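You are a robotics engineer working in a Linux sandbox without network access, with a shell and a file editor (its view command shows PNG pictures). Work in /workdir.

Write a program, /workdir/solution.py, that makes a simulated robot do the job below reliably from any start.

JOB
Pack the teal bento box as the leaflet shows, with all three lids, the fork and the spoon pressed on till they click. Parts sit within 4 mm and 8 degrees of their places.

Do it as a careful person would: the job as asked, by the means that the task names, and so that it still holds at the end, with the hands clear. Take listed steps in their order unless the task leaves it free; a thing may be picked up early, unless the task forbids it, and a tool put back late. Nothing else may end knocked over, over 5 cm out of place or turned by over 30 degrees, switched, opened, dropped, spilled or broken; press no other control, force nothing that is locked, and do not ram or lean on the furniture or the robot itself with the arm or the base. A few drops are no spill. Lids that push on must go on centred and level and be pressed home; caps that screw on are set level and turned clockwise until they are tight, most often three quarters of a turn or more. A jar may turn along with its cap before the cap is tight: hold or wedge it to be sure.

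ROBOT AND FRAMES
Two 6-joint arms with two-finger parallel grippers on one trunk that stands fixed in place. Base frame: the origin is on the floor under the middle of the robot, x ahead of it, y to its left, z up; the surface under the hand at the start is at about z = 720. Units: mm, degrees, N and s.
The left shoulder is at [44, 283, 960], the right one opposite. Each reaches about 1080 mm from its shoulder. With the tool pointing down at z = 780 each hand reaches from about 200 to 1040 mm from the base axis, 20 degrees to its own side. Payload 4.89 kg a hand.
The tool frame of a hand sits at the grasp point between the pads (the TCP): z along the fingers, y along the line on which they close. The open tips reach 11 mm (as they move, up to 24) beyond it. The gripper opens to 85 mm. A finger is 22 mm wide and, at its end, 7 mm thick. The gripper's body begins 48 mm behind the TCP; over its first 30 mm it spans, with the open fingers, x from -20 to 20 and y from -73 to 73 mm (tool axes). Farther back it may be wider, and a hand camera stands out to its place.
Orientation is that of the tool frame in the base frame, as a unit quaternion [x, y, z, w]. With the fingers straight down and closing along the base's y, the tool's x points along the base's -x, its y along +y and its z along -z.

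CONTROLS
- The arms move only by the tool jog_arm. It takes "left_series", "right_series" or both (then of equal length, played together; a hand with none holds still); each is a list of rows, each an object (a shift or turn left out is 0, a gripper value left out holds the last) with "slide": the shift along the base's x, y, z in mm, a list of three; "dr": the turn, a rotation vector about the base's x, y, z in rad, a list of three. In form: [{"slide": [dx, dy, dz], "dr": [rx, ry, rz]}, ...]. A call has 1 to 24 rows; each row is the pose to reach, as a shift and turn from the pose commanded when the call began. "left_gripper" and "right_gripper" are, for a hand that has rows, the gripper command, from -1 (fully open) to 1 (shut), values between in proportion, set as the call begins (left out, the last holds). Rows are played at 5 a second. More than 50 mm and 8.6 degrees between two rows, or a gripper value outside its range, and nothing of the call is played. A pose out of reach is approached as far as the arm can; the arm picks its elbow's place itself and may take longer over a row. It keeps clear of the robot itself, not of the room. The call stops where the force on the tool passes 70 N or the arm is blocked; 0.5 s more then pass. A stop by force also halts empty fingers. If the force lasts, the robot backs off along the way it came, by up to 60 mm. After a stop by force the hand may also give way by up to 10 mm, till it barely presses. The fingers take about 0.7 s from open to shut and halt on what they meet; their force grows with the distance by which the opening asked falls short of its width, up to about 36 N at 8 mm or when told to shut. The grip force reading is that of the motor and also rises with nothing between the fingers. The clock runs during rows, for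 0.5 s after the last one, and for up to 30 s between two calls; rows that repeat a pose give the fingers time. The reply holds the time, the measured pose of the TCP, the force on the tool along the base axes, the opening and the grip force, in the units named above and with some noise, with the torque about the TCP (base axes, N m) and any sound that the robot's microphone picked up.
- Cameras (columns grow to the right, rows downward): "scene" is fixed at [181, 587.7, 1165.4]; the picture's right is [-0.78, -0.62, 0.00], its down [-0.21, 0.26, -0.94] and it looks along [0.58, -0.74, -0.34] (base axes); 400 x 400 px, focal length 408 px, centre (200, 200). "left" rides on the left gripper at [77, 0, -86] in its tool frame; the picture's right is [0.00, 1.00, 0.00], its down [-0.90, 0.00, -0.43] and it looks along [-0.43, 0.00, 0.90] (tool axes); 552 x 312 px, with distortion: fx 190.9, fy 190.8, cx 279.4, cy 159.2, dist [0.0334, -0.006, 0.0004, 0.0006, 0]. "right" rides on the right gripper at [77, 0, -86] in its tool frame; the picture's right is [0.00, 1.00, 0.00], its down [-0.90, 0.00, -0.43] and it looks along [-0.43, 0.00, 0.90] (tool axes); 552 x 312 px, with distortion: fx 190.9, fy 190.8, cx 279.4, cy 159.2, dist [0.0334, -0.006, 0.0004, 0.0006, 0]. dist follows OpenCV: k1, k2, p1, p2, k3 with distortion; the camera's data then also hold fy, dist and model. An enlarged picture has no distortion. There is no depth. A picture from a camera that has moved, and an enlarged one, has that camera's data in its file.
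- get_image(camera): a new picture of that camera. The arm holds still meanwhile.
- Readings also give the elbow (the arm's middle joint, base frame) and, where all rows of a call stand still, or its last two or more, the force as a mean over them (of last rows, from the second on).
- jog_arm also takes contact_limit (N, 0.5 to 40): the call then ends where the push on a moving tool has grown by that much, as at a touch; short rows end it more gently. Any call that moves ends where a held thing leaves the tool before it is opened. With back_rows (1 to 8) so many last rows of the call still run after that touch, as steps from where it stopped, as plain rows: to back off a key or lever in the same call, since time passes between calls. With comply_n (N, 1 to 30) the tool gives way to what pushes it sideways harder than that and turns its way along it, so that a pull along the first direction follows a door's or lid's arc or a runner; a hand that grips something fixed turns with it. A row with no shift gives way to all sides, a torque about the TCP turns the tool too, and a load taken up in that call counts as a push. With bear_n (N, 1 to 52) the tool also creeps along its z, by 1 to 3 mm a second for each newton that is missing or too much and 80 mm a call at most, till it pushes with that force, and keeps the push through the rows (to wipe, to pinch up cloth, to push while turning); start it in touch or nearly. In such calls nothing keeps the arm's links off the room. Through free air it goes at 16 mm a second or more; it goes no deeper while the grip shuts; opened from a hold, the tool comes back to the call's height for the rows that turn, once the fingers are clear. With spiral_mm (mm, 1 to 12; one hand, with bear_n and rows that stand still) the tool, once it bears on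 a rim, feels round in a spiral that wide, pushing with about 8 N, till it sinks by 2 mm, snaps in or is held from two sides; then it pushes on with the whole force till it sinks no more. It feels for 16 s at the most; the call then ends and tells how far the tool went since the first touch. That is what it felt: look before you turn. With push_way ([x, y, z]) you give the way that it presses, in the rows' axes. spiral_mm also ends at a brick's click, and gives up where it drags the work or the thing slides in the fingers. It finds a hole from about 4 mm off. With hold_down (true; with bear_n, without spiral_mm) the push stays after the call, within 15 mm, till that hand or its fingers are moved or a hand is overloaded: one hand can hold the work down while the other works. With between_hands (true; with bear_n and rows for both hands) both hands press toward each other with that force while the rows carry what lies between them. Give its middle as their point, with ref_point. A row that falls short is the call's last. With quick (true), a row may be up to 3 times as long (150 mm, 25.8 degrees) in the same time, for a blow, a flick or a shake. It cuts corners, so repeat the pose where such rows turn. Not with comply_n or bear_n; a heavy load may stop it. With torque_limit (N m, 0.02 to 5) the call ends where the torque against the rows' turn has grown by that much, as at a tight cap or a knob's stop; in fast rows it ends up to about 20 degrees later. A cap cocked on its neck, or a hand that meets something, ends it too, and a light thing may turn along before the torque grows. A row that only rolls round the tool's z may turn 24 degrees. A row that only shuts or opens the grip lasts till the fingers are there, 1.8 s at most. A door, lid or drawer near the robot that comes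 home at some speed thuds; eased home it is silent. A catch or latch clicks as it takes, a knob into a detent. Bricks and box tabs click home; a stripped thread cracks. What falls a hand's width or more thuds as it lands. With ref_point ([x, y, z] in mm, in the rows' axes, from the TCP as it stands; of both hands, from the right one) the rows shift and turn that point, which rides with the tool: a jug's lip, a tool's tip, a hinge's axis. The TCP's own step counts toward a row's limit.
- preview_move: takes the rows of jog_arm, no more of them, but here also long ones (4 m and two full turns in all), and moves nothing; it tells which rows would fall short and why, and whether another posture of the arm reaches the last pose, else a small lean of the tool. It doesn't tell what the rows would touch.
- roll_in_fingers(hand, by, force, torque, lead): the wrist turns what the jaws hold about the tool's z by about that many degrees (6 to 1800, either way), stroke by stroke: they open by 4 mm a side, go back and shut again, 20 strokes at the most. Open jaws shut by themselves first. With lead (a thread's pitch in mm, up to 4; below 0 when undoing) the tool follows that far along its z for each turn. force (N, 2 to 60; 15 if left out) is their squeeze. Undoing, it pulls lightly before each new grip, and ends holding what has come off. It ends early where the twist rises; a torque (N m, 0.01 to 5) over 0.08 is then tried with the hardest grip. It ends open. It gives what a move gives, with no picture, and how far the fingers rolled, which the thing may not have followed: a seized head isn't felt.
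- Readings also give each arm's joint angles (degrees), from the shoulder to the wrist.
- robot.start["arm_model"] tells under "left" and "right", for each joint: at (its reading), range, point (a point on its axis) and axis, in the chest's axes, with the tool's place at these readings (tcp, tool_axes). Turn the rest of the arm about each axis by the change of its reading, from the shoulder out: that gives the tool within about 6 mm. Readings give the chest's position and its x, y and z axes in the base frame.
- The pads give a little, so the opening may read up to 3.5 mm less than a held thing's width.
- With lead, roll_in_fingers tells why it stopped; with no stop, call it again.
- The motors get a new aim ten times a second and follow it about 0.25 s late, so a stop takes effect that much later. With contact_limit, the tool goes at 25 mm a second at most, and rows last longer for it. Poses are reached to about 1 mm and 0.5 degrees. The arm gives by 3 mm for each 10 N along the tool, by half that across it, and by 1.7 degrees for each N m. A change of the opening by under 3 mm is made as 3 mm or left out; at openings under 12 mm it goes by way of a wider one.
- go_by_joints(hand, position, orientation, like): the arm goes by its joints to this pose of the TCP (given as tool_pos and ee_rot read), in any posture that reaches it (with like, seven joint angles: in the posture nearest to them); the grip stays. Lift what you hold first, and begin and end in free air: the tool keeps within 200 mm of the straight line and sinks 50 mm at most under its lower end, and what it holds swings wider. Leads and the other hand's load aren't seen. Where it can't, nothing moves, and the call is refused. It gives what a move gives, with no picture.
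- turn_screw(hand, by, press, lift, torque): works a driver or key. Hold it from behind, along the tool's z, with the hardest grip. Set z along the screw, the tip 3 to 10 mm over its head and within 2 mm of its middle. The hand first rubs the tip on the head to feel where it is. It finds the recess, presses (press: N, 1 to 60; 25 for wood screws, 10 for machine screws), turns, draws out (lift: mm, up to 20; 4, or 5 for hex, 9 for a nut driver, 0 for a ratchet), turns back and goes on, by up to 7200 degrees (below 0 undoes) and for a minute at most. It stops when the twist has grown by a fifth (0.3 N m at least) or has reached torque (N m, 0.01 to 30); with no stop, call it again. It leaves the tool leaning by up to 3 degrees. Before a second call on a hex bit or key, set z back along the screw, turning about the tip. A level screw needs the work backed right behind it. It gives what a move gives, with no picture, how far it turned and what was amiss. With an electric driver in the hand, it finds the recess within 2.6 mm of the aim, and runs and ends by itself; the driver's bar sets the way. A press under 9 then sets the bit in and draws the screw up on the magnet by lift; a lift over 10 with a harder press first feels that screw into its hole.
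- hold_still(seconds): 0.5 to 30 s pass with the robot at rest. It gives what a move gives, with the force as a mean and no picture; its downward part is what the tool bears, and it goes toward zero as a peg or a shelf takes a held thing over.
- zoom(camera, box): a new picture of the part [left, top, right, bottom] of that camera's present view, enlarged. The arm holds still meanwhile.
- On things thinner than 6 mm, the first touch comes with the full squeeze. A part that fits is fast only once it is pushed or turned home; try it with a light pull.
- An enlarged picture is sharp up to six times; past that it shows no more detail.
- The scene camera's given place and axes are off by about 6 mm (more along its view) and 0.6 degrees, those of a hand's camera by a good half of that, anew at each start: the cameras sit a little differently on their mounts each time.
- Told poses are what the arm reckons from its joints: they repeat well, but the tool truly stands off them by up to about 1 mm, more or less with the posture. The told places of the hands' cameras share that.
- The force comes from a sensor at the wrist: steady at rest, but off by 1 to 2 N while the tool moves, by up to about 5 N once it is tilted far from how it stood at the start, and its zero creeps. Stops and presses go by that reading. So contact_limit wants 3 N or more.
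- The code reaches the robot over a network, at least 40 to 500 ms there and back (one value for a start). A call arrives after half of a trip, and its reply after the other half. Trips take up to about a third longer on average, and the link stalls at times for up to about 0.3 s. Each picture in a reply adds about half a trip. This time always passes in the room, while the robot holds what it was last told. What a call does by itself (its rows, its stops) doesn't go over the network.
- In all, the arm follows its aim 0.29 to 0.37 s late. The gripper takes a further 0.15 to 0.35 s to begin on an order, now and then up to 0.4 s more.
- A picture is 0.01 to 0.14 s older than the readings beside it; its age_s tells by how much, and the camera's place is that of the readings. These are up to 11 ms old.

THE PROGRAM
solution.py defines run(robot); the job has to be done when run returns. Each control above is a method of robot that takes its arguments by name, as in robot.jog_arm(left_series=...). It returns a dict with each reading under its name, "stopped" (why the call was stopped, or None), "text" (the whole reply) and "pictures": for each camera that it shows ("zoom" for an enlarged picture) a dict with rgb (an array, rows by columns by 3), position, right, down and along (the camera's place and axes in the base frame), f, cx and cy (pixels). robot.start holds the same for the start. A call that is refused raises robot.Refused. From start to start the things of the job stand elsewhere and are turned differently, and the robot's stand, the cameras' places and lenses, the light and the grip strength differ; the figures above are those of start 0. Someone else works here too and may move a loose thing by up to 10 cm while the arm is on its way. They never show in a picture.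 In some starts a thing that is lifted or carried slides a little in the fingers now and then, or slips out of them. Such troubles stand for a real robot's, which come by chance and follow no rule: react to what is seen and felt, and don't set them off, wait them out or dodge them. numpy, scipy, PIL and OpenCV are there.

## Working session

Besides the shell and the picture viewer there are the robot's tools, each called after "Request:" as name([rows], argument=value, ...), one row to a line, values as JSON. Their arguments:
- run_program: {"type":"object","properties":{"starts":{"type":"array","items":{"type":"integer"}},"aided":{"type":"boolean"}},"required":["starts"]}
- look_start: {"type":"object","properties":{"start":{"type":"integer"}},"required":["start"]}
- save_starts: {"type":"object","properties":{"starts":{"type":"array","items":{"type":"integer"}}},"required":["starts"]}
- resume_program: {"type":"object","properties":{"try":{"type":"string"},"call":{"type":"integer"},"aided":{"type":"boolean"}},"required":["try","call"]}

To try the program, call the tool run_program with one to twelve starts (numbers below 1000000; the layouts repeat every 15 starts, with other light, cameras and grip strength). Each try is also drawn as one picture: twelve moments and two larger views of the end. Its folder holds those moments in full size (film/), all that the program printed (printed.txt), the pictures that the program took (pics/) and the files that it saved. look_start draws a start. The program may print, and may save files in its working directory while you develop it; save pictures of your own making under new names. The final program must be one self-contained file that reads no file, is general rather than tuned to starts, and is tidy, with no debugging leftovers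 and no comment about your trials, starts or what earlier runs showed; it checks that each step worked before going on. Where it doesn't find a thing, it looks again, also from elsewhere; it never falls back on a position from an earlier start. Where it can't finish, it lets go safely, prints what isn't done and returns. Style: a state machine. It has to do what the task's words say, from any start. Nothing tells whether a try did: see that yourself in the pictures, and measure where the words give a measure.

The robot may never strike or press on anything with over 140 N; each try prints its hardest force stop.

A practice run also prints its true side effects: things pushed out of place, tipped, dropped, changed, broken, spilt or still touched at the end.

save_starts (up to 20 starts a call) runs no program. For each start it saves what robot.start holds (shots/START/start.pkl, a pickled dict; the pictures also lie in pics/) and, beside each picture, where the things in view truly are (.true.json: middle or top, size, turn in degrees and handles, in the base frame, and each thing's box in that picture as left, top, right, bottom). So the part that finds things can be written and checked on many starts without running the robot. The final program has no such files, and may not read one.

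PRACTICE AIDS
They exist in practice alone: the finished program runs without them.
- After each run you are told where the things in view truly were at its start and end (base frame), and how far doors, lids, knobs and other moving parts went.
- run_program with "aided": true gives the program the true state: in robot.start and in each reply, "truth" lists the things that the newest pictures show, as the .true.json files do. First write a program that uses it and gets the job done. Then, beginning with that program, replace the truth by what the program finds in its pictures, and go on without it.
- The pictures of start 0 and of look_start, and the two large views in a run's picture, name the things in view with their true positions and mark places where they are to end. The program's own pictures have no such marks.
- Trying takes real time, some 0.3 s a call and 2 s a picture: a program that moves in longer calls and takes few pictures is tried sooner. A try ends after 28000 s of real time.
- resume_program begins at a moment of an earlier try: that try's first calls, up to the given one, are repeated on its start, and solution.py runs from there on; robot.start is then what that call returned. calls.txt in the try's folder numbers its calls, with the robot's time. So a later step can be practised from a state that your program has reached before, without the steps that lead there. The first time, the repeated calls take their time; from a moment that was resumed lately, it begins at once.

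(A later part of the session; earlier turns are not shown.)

View /tmp/m.png

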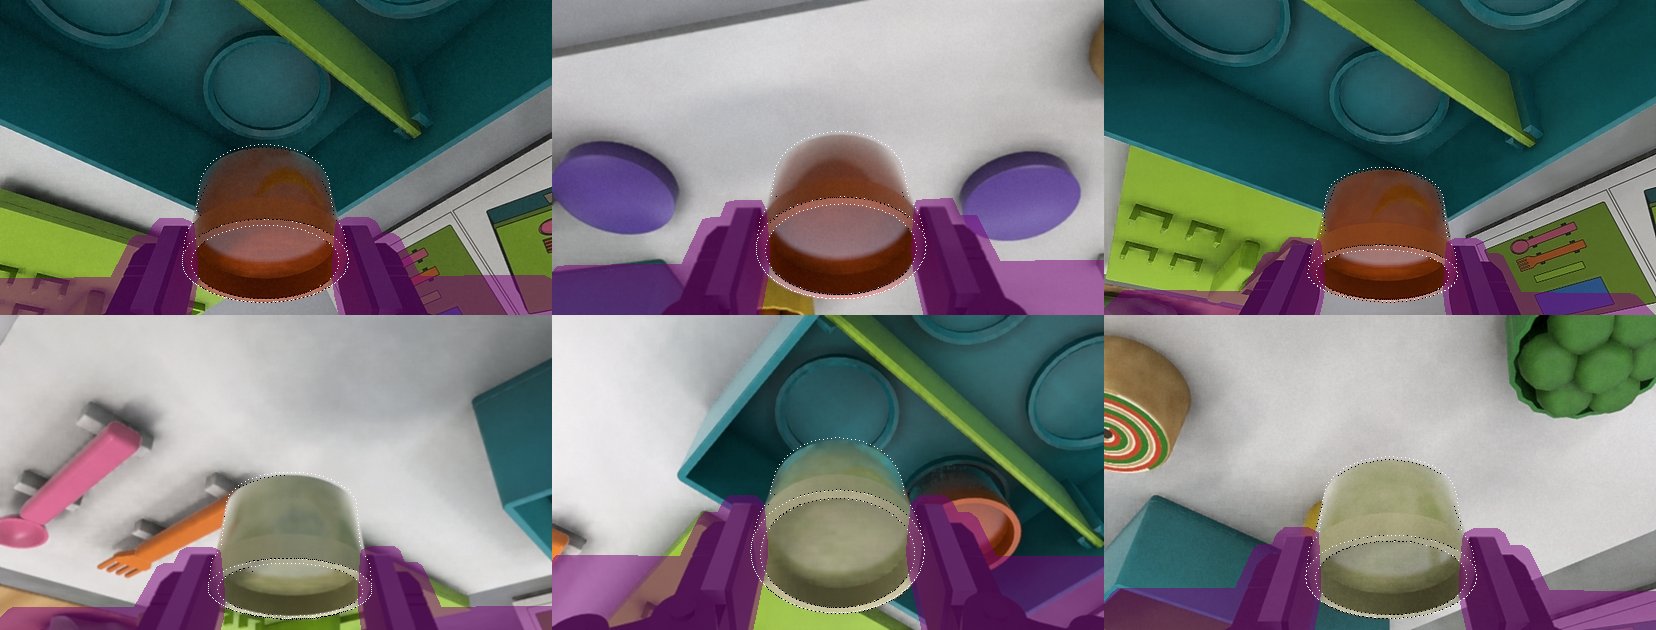

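```bash
cd /workdir && ls && wc -l src/*
```

```text
dev
pics
runs
shots
solution.py
src
start0
  134 src/a_head.py
  106 src/b_robot.py
  226 src/c_vision.py
  195 src/d_parts.py
  260 src/e_plan.py
  184 src/f_hand.py
  352 src/g_find.py
  505 src/h_task.py
 1962 total
```

```bash
cd /workdir && cat src/h_task.py
```

```text
# ---------------------------------------------------------------------------------------------
# The job
# ---------------------------------------------------------------------------------------------

@dataclass(eq=False)
class Step:
    """One part's place, given in the frame of the box or of the part of the `base` step.

    The part meets its seat `entry` mm above its place, and the jaws let go of it `short` mm above
    it. If it is then too high or has yet to click, the shut fingers press on its `spot` with `force`.
    """
    name: str
    kind: Kind
    offset: np.ndarray
    entry: float
    base: "Step" = None
    short: float = 0.0
    spot: tuple = None
    force: float = 15.0
    clicks: bool = False
    thing: Thing = None
    clicked: bool = False
    tries: int = 0


def leaflet_steps():
    """The steps in the leaflet's order. The back of the box is +x, and its left is +y."""
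    def seated(name, kind, x, y):
        return Step(name, kind, shift(x * SEAT_X, y * SEAT_Y, FLOOR), 5)

    dividers = [Step(name + " divider", DIVIDER, shift(0, y * SLOT_Y, FLOOR), RIM - FLOOR, spot=(0, 0, 36))
                for name, y in (("right", -1), ("left", 1))]
    pots = [seated("pepper pot", PEPPER_POT, 1, -1), seated("tofu pot", TOFU_POT, -1, -1)]
    lids = [Step(one.name + "'s lid", POT_LID, shift(z=22), 6, one, 0, (0, 0, 9.5), 35, True) for one in pots]
    cups = [seated("carrot cup", CARROT_CUP, 1, 0), seated("broccoli cup", BROCCOLI_CUP, -1, 0)]
    wraps = [seated("back wrap", WRAP, 1, 1), seated("front wrap", WRAP, -1, 1)]
    picks = [Step(one.name + "'s pick", PICK, shift(z=4.2), 21, one, 8, (0, 0, 35), 5) for one in wraps]
    lid = Step("big lid", BIG_LID, shift(z=42.7) @ turn("z", 90), 5.5, None, 0, (0, 0, 35), 38, True)
    ice = Step("ice pack", ICE_PACK, shift(0, -TRAY_Y, 11), 6, lid)
    cutlery = [Step(kind.name, kind, shift(-1, y, 15), 10, lid, 0, (14, 0, 9.2), 35, True)
               for kind, y in ((FORK, FORK_Y), (SPOON, SPOON_Y))]
    return dividers + pots + lids + cups + wraps + picks + [lid, ice] + cutlery


SEARCH_ORDER = (BIG_LID, ICE_PACK, POT_LID, SPOON, CARROT_CUP, BROCCOLI_CUP, FORK, PEPPER_POT, TOFU_POT, DIVIDER,
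                WRAP, PICK)
SURVEY_TARGETS = ((70, 110), (50, 340), (-160, 340), (-160, 110))
SURVEY_EYES = ((0, 0, 390), (-120, 60, 330), (40, -110, 330), (-60, -40, 460))
# Where a part that does not enter its seat is tried next.
RETRY_SHIFTS = ((0, 0), (0, 0), (1.1, 0.3), (-1.1, -0.3), (-0.3, 1.3), (0.3, -1.3))
MOST_TRIES, MOST_SETBACKS, MOST_TROUBLES = 20, 9, 60


class Packer:
    """The state machine. Each state is a method that returns the next state, or None at the end.

    choose, sight, grasp, carry, set_down, release, check, judge and press put one part in its place.
    survey, examine, make_room, hand_over, put_aside and recover deal with parts that have gone astray.
    inspect looks over the box before it is shut, at the end and whenever something has been `upset`.
    """

    def __init__(self, robot):
        self.robot = robot
        self.hands = {side: Hand(robot, name) for side, name in ((1, "left"), (-1, "right"))}
        self.hand = self.hands[-1]
        self.steps, self.things = leaflet_steps(), []
        self.blanks = {kind: [] for kind in SEARCH_ORDER}
        self.box = self.step = self.thing = self.move = self.examined = None
        self.surveys = self.troubles = self.setbacks = self.misses = self.presses = 0
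        self.inspected = self.upset = False

    def run(self):
        state = self.seek_box
        while state is not None and self.troubles < MOST_TROUBLES + 5:
            try:
                state = state()
            except (Blocked, self.robot.Refused, ValueError, cv2.error) as trouble:
                print("Trouble:", trouble)
                self.troubles += 1
                state = self.recover
            for hand in self.hands.values():
                if hand.heard_click and self.step:
                    self.step.clicked = True
                hand.heard_click = False
        undone = [step.name for step in self.steps if step.thing is None]
        print("Not done: " + ", ".join(undone) if undone else "The box is packed.")

    # What the states share

    def terrain(self, *without):
        return Terrain(self.hand.board, self.box, [thing for thing in self.things if thing not in without])

    def home_of(self, step):
        return (step.base.thing.pose if step.base else self.box) @ step.offset

    def levels(self):
        """The heights that loose things rest on: the table, the board and the cutlery rests."""
        return [self.hand.board[2, 3] + level for level in (TABLE_Z - BOARD_Z, 0, 8)]

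    def over_box(self, thing):
        return bool(np.all(np.abs(apply(inverse(self.box), thing.middle)[:2]) < (85, 120)))

    def box_stands_at(self, pose):
        """Takes the box to stand at the pose, and what is packed to have gone along with it."""
        for thing in self.things:
            if thing.packed:
                thing.pose = pose @ inverse(self.box) @ thing.pose
        self.box = pose

    def errors_of(self, thing, step):
        """How far the thing is beside and above the step's place, and how far it is turned from it."""
        home = self.home_of(step)
        off = apply(inverse(home), thing.middle) - thing.kind.middle
        turned = min(np.linalg.norm(turn_between(pose, thing.pose)) for pose in alike(thing.kind, [home]))
        return math.hypot(*off[:2]), off[2], lean(thing.pose) if thing.kind.turns is ROUND else math.degrees(turned)

    def unpack(self, thing):
        """Counts the thing, and what sits on it, as loose again and in need of a new look."""
        for step in self.steps:
            if step.thing and (step.thing is thing or step.base and step.base.thing is None):
                step.thing.packed, step.thing.vague, step.thing = False, True, None

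    def park(self, hand):
        home = shift(430, 450 * hand.side, 1030) @ DOWN
        if distance(hand.pose, home) > 20:
            hand.travel(home, self.terrain())

    def reckon_for(self, hand):
        """Makes that hand the working one, and tells all poses as its joints would."""
        change, self.hand = hand.board @ inverse(self.hand.board), hand
        self.box = change @ self.box
        for thing in self.things:
            thing.pose = change @ thing.pose
        for move in filter(None, (self.move, self.move and self.move.onward)):
            move.place = change @ move.place

    def use(self, side):
        """Goes on with that side's hand, the other being out of its way."""
        self.park(self.hands[-side])
        self.reckon_for(self.hands[side])

    def look_over(self, tool, points, terrain, opening=None, sides=(1, 0)):
        """Pictures of the points from over the tool pose (0) and from a little to its side (1)."""
        inward = np.sign(tool[:3, 1] @ (SHOULDER * (1, self.hand.side, 1) - tool[:3, 3]))
        away = (50 * inward * tool[:3, 1] - 25 * tool[:3, 0]) * (1, 1, 0) + 20 * UP
        views = []
        for share in sides:
            aside = shift(*(share * away)) @ tool
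            self.hand.travel(self.hand.above(aside, terrain, opening or self.hand.width), terrain, opening)
            views.append(self.hand.look_at(np.vstack([points, apply(self.hand.pose, self.hand.load)])))
        return views

    def look_around(self, spot, radius):
        """Pictures from four sides of all within the radius of the spot."""
        self.use(1 if spot[1] > -40 else -1)
        terrain, views = self.terrain(), []
        for x, y in ((-1, -1), (-1, 1), (1, 1), (1, -1)):
            self.hand.peer(spot + (165 + radius / 2) * np.array([0.3 * x, 0.3 * y, 1]), spot, terrain)
            views.append(self.hand.look_at(spot + np.vstack([circle(radius, -15), circle(radius, 15)])))
        return views

    def begin(self, thing, move):
        """Takes a planned move in hand."""
        self.thing, self.move, thing.vague = thing, move, False
        self.setbacks = self.misses = self.presses = 0
        self.use(move.side)
        return self.grasp if thing is self.examined else self.sight

    # Getting to know the table

    def seek_box(self):
        for hand in self.hands.values():
            hand.slide(shift(430, 450 * hand.side, 1030) @ DOWN, 40, opening=FULLY_OPEN)
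        for x, y in product((640, 520, 740), (-80, 150, -300)):
            self.hand.slide(self.hand.within_reach(shift(x, y, 1080) @ DOWN, 20), 40)
            box = find_box(self.hand.picture(60, 60, 500, 309))
            if box is not None:
                self.box = self.hands[1].board = self.hands[-1].board = box
                return self.calibrate_cameras
        print("The teal box is not in sight.")
        return None

    def calibrate_cameras(self):
        for side in (-1, 1):
            self.use(side)
            hand, terrain, views = self.hand, self.terrain(), []
            for (x, y, z), roll, opening in (((-90, 0, 290), 0, 85), ((0, 90, 300), -80, 70), ((-60, 30, 420), 0, 55),
                                             ((-40, -60, 290), 80, 40), ((30, 20, 330), 155, 25)):
                hand.peer(self.box[:3, 3] + (x, y * side, z), self.box[:3, 3] + 40 * UP, terrain, roll * side, opening)
                views.append(hand.picture(130, 80, 430, 250))
            mount, found = calibrate(views, self.box)
            if found.match < 0.6:
                raise Blocked("the box's outline does not fit the pictures")
            hand.mount, hand.board, self.box = mount, found.pose, found.pose
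        return self.survey

    def survey(self):
        """Looks over the whole table for the loose parts, each time from other places."""
        views = []
        for side in (self.hand.side, -self.hand.side):
            self.use(side)
            hand, terrain = self.hand, self.terrain()
            for x, y in SURVEY_TARGETS:
                target = apply(hand.board, (x, y * side, 0))
                hand.peer(target + np.multiply(SURVEY_EYES[self.surveys % len(SURVEY_EYES)], (1, side, 1)), target, terrain)
                views.append(hand.picture(135, 78, 425, 242))
        self.box_stands_at(follow_box(self.box, views))
        table = TableMap(views, self.hand.board, self.box, [thing for thing in self.things if thing.packed])
        needed = [step.kind for step in self.steps]
        for kind in SEARCH_ORDER:
            if table.count(kind) < needed.count(kind):
                table.find(kind, needed.count(kind) - table.count(kind))
        for kind in SEARCH_ORDER:
            if table.count(kind) < needed.count(kind) and not table.guess(kind, self.blanks[kind]):
                self.blanks[kind].clear()
        for thing in table.things if self.surveys else ():
            same = [old for old in self.things if old.kind is thing.kind and np.linalg.norm(old.middle - thing.middle) < 7]
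            thing.pose, thing.vague = (same[0].pose, same[0].vague) if same else (thing.pose, True)
        self.things, self.surveys = table.things, self.surveys + 1
        return self.choose

    def examine(self):
        """Finds out how a part lies that has been moved or has fallen."""
        thing = self.thing
        views = self.look_around(thing.middle, thing.kind.radius + 35)
        others = [other for other in self.things if other is not thing and not other.vague]
        for view in views:
            hide_lookalikes(view, thing.kind, others)
        homes = [self.home_of(self.step)] if thing.kind is self.step.kind else []
        hints = [home for home in homes if np.linalg.norm(apply(home, thing.kind.middle) - thing.middle) < 25]
        found = search_pose(thing.kind, thing.middle, views, Terrain(self.hand.board, self.box, others), self.levels(), hints)
        if found is None:
            self.blanks[thing.kind].append(thing.middle)
            self.things.remove(thing)
            return self.survey
        thing.pose, thing.vague, self.examined, self.presses = found.pose, False, thing, 0
        return self.judge

    def inspect(self):
        """Makes sure that the box and what has been packed are still in their places."""
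        views = self.look_around(self.box[:3, 3] + 35 * UP, 135)
        self.box_stands_at(follow_box(self.box, views))
        for step in self.steps:
            if step.thing and not still_there(step.thing, views, self.terrain(step.thing)):
                self.unpack(step.thing)
        self.inspected, self.upset = True, False
        return self.choose

    # Packing one part

    def choose(self):
        """Takes the next step in hand, and picks the part, the hand and the grasp for it."""
        step = self.step = next((step for step in self.steps if step.thing is None), None)
        if step is None:
            return self.finish if self.inspected else self.inspect
        if step.tries >= MOST_TRIES or self.troubles >= MOST_TROUBLES:
            return self.finish
        loose = [thing for thing in self.things if not thing.packed]
        wanted = [thing for thing in loose if self.over_box(thing)] or [thing for thing in loose if thing.kind is step.kind]
        self.thing = max(wanted, key=lambda thing: (thing.vague, thing.kind is step.kind), default=None)
        if wanted and not self.thing.vague and (self.upset or (step.kind is BIG_LID and not self.inspected)):
            return self.inspect
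        step.tries += 1
        if not wanted or self.thing.vague:
            return self.examine if wanted else self.survey
        place = self.home_of(step) @ shift(z=step.short)
        plans = [(thing, plan_move(thing.kind, thing.pose, place, self.terrain(thing)))
                 for thing in wanted if thing.kind is step.kind]
        if not any(move for _, move in plans):
            plans = [(thing, plan_aside(thing.kind, thing.pose, self.terrain(thing))) for thing in wanted]
        plans = [plan for plan in plans if plan[1]]
        return self.begin(*min(plans, key=lambda plan: plan[1].cost)) if plans else self.make_room

    def sight(self):
        """Measures the part from close by."""
        thing, move = self.thing, self.move
        views = self.look_over(thing.pose @ move.grasp, apply(thing.pose, 1.2 * thing.kind.shell), self.terrain(),
                               jaw_opening(move.width + 36))
        terrain = self.terrain(thing)
        found = measure(thing.kind, thing.pose, views, terrain, self.levels())
        if not believable(thing.kind, found, views, terrain):
            self.things.remove(thing)
            return self.survey
        before, thing.pose = thing.pose @ move.grasp, found.pose
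        cost, room = rate_poses(move.side, np.array([before, thing.pose @ move.grasp]), move.width + TAKING_GAP, terrain)
        move.room, self.examined = room[1], thing
        return self.grasp if cost[1] < cost[0] + 6 else self.choose

    def grasp(self):
        hand, thing, move = self.hand, self.thing, self.move
        tool, opening = thing.pose @ move.grasp, jaw_opening(move.width + TAKING_GAP + move.room)
        self.examined, self.inspected, self.step.clicked = None, False, False
        hand.travel(hand.above(tool, self.terrain(), opening), self.terrain(), opening)
        if hand.feel_to(tool) > 3:
            raise Blocked("the fingers met something on their way down")
        if not hand.take(thing, move):
            raise Blocked("the fingers did not close on the " + thing.kind.name)
        if self.over_box(thing):
            hand.rise(70)
        return self.carry

    def carry(self):
        """Brings the part over its place, and measures both it and what it goes onto."""
        hand, thing, move, held = self.hand, self.thing, self.move, self.hand.held
        terrain = self.terrain(thing)
        for side in (0, 1):
            view, = self.look_over(move.place @ inverse(held.pose), apply(move.place, 1.3 * thing.kind.shell), terrain, sides=(side,))
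            found = measure_held(thing.kind, held.pose, move.width, view)
            if found.match > (0.5 if side else 0.7):
                held.pose = found.pose
                break
        if move.onward:
            return self.hand_over
        if self.step.base and not move.staged:
            for solid in thing.kind.solids:
                view.hide(apply(view.tool @ held.pose, solid), 2.0)
            base = self.step.base.thing
            found = fit(base.kind.outline, base.pose, [view], (1, 1, 0, 0, 0, 0.3), 2.4, self.terrain(thing, base))
            if found.match > 0.6 and found.shown > 0.2:
                move.place, base.pose = found.pose @ inverse(base.pose) @ move.place, found.pose
        as_held = [replace(move, cost=0, grasp=inverse(held.pose))]
        self.move = (plan_setting(as_held, [move.place], terrain)
                     or plan_setting(as_held, alike(thing.kind, [move.place]), terrain) or move)
        return self.set_down

    def set_down(self):
        """Lowers the part into its seat."""
        hand, step, kind, staged = self.hand, self.step, self.thing.kind, self.move.staged
        terrain = self.terrain(self.thing)
        tool = shift(*RETRY_SHIFTS[self.misses % len(RETRY_SHIFTS)]) @ self.move.place @ inverse(hand.held.pose)
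        hand.travel(hand.above(tool, terrain, hand.width), terrain)
        if kind is DIVIDER and not staged:
            tool = self.thread_in(tool)
        elif hand.feel_to(shift(z=3 if staged else 3 + step.entry - step.short) @ tool) > (8 if staged else 3):
            raise Blocked("the " + kind.name + " met something on its way down")
        gently = staged or kind.give or kind is PICK
        high = hand.push_down(tool, 5 if gently else 8, not gently)
        if high > max(3.5, step.entry / 3) and not (staged or hand.heard_click):
            self.misses += 1
            raise Blocked("the " + kind.name + " did not enter its seat")
        return self.release

    def thread_in(self, tool):
        """A divider is nearly as long as the box is wide: it passes the rim askew and is then turned square."""
        hand, held, free, length = self.hand, self.hand.held.pose, self.hand.force, self.move.place[:3, 0]
        square = shift(z=RIM - FLOOR - 4) @ tool
        askew = max((square @ held @ turn("z", about) @ inverse(held) for about in (18, -18)),
                    key=lambda pose: min(spare_reach(hand.side, pose), ROLL_LIMIT - abs(roll_of(hand.side, pose))))
        hand.slide(shift(z=9) @ askew)
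        if hand.feel_to(askew) > 3:
            raise Blocked("the divider met something on its way down")
        hand.play(rows_between(askew, square, 9) + [square])
        push = (hand.force - free) @ length
        return shift(*(0.7 * np.sign(push) * (abs(push) > 1.5) * length)) @ shift(*(hand.pose - square)[:2, 3]) @ tool

    def release(self):
        hand, thing = self.hand, self.thing
        thing.pose = hand.pose @ hand.held.pose
        room = rate_poses(hand.side, hand.pose[None], self.move.width + LEAVING_GAP, self.terrain(thing))[1][0]
        hand.let_go(jaw_opening(self.move.width + LEAVING_GAP + max(room, 0)))
        hand.rise(HOVER)
        return self.check

    def check(self):
        """Measures the part where it was let go."""
        hand, thing = self.hand, self.thing
        views = self.look_over(shift(z=-HOVER) @ hand.pose, apply(thing.pose, 1.2 * thing.kind.shell), self.terrain(),
                               jaw_opening(thing.kind.rests[0].holds[0].width + 36), (0, 1))
        levels = self.levels() if self.move and self.move.staged else [self.home_of(self.step)[2, 3]]
        found = measure(thing.kind, thing.pose, views, self.terrain(thing), levels)
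        if not believable(thing.kind, found, views, self.terrain(thing)):
            thing.vague = True
            return self.examine
        thing.pose, self.examined = found.pose, thing
        return self.judge

    def judge(self):
        """Decides from the part's measured pose whether it is home, is to be pressed or is to be taken up again."""
        thing, step = self.thing, self.step
        if thing.kind is not step.kind or not self.over_box(thing):
            return self.choose
        aside, high, turned = self.errors_of(thing, step)
        if step.clicks and step.clicked:
            home = aside < 8 and high < 6 and turned < 10
        else:
            home = math.hypot(aside, high) < 3.2 and high < 2.5 and turned < 5
            home &= not step.clicks or (self.presses == 2 and step.tries > 2)
        if home:
            step.thing, thing.packed = thing, True
        elif step.spot and self.presses < 2 and aside < 3 and high < step.entry + 2 and turned < 10:
            return self.press
        else:
            self.upset = True
        return self.choose

    def press(self):
        """Presses the part home with the shut fingers."""
        thing, step = self.thing, self.step
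        depth = max(self.errors_of(thing, step)[1], 0)
        for side in (self.hand.side, -self.hand.side):
            self.use(side)
            tool = plan_press(apply(thing.pose, step.spot) - depth * UP, side, self.terrain(thing))
            if tool is not None:
                hand, self.presses, self.inspected = self.hand, self.presses + 1, False
                self.move = self.examined = None
                hand.travel(hand.above(shift(z=depth) @ tool, self.terrain(), 0), self.terrain(), 0)
                hand.feel_to(shift(z=depth + 3) @ tool)
                thing.pose = shift(z=np.clip(hand.push_down(tool, step.force), 0, depth) - depth) @ thing.pose
                hand.rise(HOVER)
                return self.check
        return self.choose

    # Putting things right

    def hand_over(self):
        """The other hand takes the part over, coming in along its own fingers."""
        giver, taker, thing, move = self.hand, self.hands[-self.hand.side], self.thing, self.move
        terrain, opening = self.terrain(thing), jaw_opening(move.onward.width + PASSING_GAP)
        giver.travel(move.place @ inverse(giver.held.pose), terrain)
        thing.pose = giver.pose @ giver.held.pose
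        self.reckon_for(taker)
        try:
            tool = thing.pose @ move.onward.grasp
            taker.travel(tool @ shift(z=-100), terrain, opening)
            taker.slide(tool @ shift(z=-30))
            taken = taker.feel_to(tool) < 3 and taker.take(thing, move.onward)
        finally:
            if taker.held:
                self.move, idle, opening = move.onward, giver, jaw_opening(move.width + PASSING_GAP)
            else:
                self.reckon_for(giver)
                idle = taker
            idle.let_go(opening)
            idle.slide(idle.pose @ shift(z=-100))
            self.park(idle)
        if not taken:
            raise Blocked("the other hand did not get hold of the " + thing.kind.name)
        return self.carry

    def make_room(self):
        """Moves the nearest neighbour of a part that the fingers cannot get at."""
        points = apply(self.thing.pose, self.thing.kind.skin)
        fast = [step.base.thing for step in self.steps if step.base and step.thing]
        fast += [step.thing for step in self.steps if step.clicks or step.kind is DIVIDER]
        gaps = {other: cdist(points, apply(other.pose, other.kind.skin)).min() for other in self.things
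                if other is not self.thing and other not in fast}
        for other in sorted((other for other in gaps if gaps[other] < 45), key=gaps.get):
            move = plan_aside(other.kind, other.pose, self.terrain(other))
            if move:
                self.unpack(other)
                return self.begin(other, move)
        self.things.remove(self.thing)
        return self.survey

    def put_aside(self):
        """Brings the held part to a free spot, so that it can be taken anew."""
        hand, kind, terrain = self.hand, self.thing.kind, self.terrain(self.thing)
        as_held = [replace(self.move, cost=0, grasp=inverse(hand.held.pose), staged=True, onward=None)]
        for pose in [rest.pose for rest in kind.rests] + [hand.pose @ hand.held.pose]:
            spots = staging_places(kind, pose, terrain)
            move = spots and plan_setting(as_held, alike(kind, spots), terrain)
            if move:
                self.move = move
                return self.carry
        hand.feel_to(shift(z=-120) @ hand.pose)
        return self.release

    def still_held(self):
        """Whether the hand has its part. A soft one is pinched too lightly to be felt for sure, so it is looked for."""
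        hand, held = self.hand, self.hand.held
        if held is None or hand.grips(held.kind, self.move.width):
            return held is not None
        return bool(held.kind.give) and measure_held(held.kind, held.pose, self.move.width,
                                                     hand.look_at(apply(hand.pose, hand.load))).match > 0.55

    def recover(self):
        """Draws the hand back. What it still holds is tried again; else the table is surveyed anew."""
        hand, self.upset = self.hand, True
        if not all(hand.mount.any() for hand in self.hands.values()):
            return self.seek_box if self.troubles < 8 else None
        hand.play([hand.pose] * 2)
        self.setbacks += 1
        if hand.held and self.setbacks > MOST_SETBACKS + 4:
            hand.feel_to(shift(z=-120) @ hand.pose)
            return self.release
        hand.rise(HOVER / 2 if hand.held else HOVER)
        if self.still_held():
            hopeful = self.misses < len(RETRY_SHIFTS) and self.setbacks < MOST_SETBACKS and self.troubles < MOST_TROUBLES
            return self.carry if hopeful else self.put_aside
        if hand.held:
            hand.let_go(jaw_opening(self.move.width + TAKING_GAP + 4))
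        if self.thing in self.things and not self.thing.packed:
            self.things.remove(self.thing)
        return self.survey if self.troubles < MOST_TROUBLES else self.finish

    def finish(self):
        for hand in self.hands.values():
            self.park(hand)
        return None


def run(robot):
    Packer(robot).run()
```

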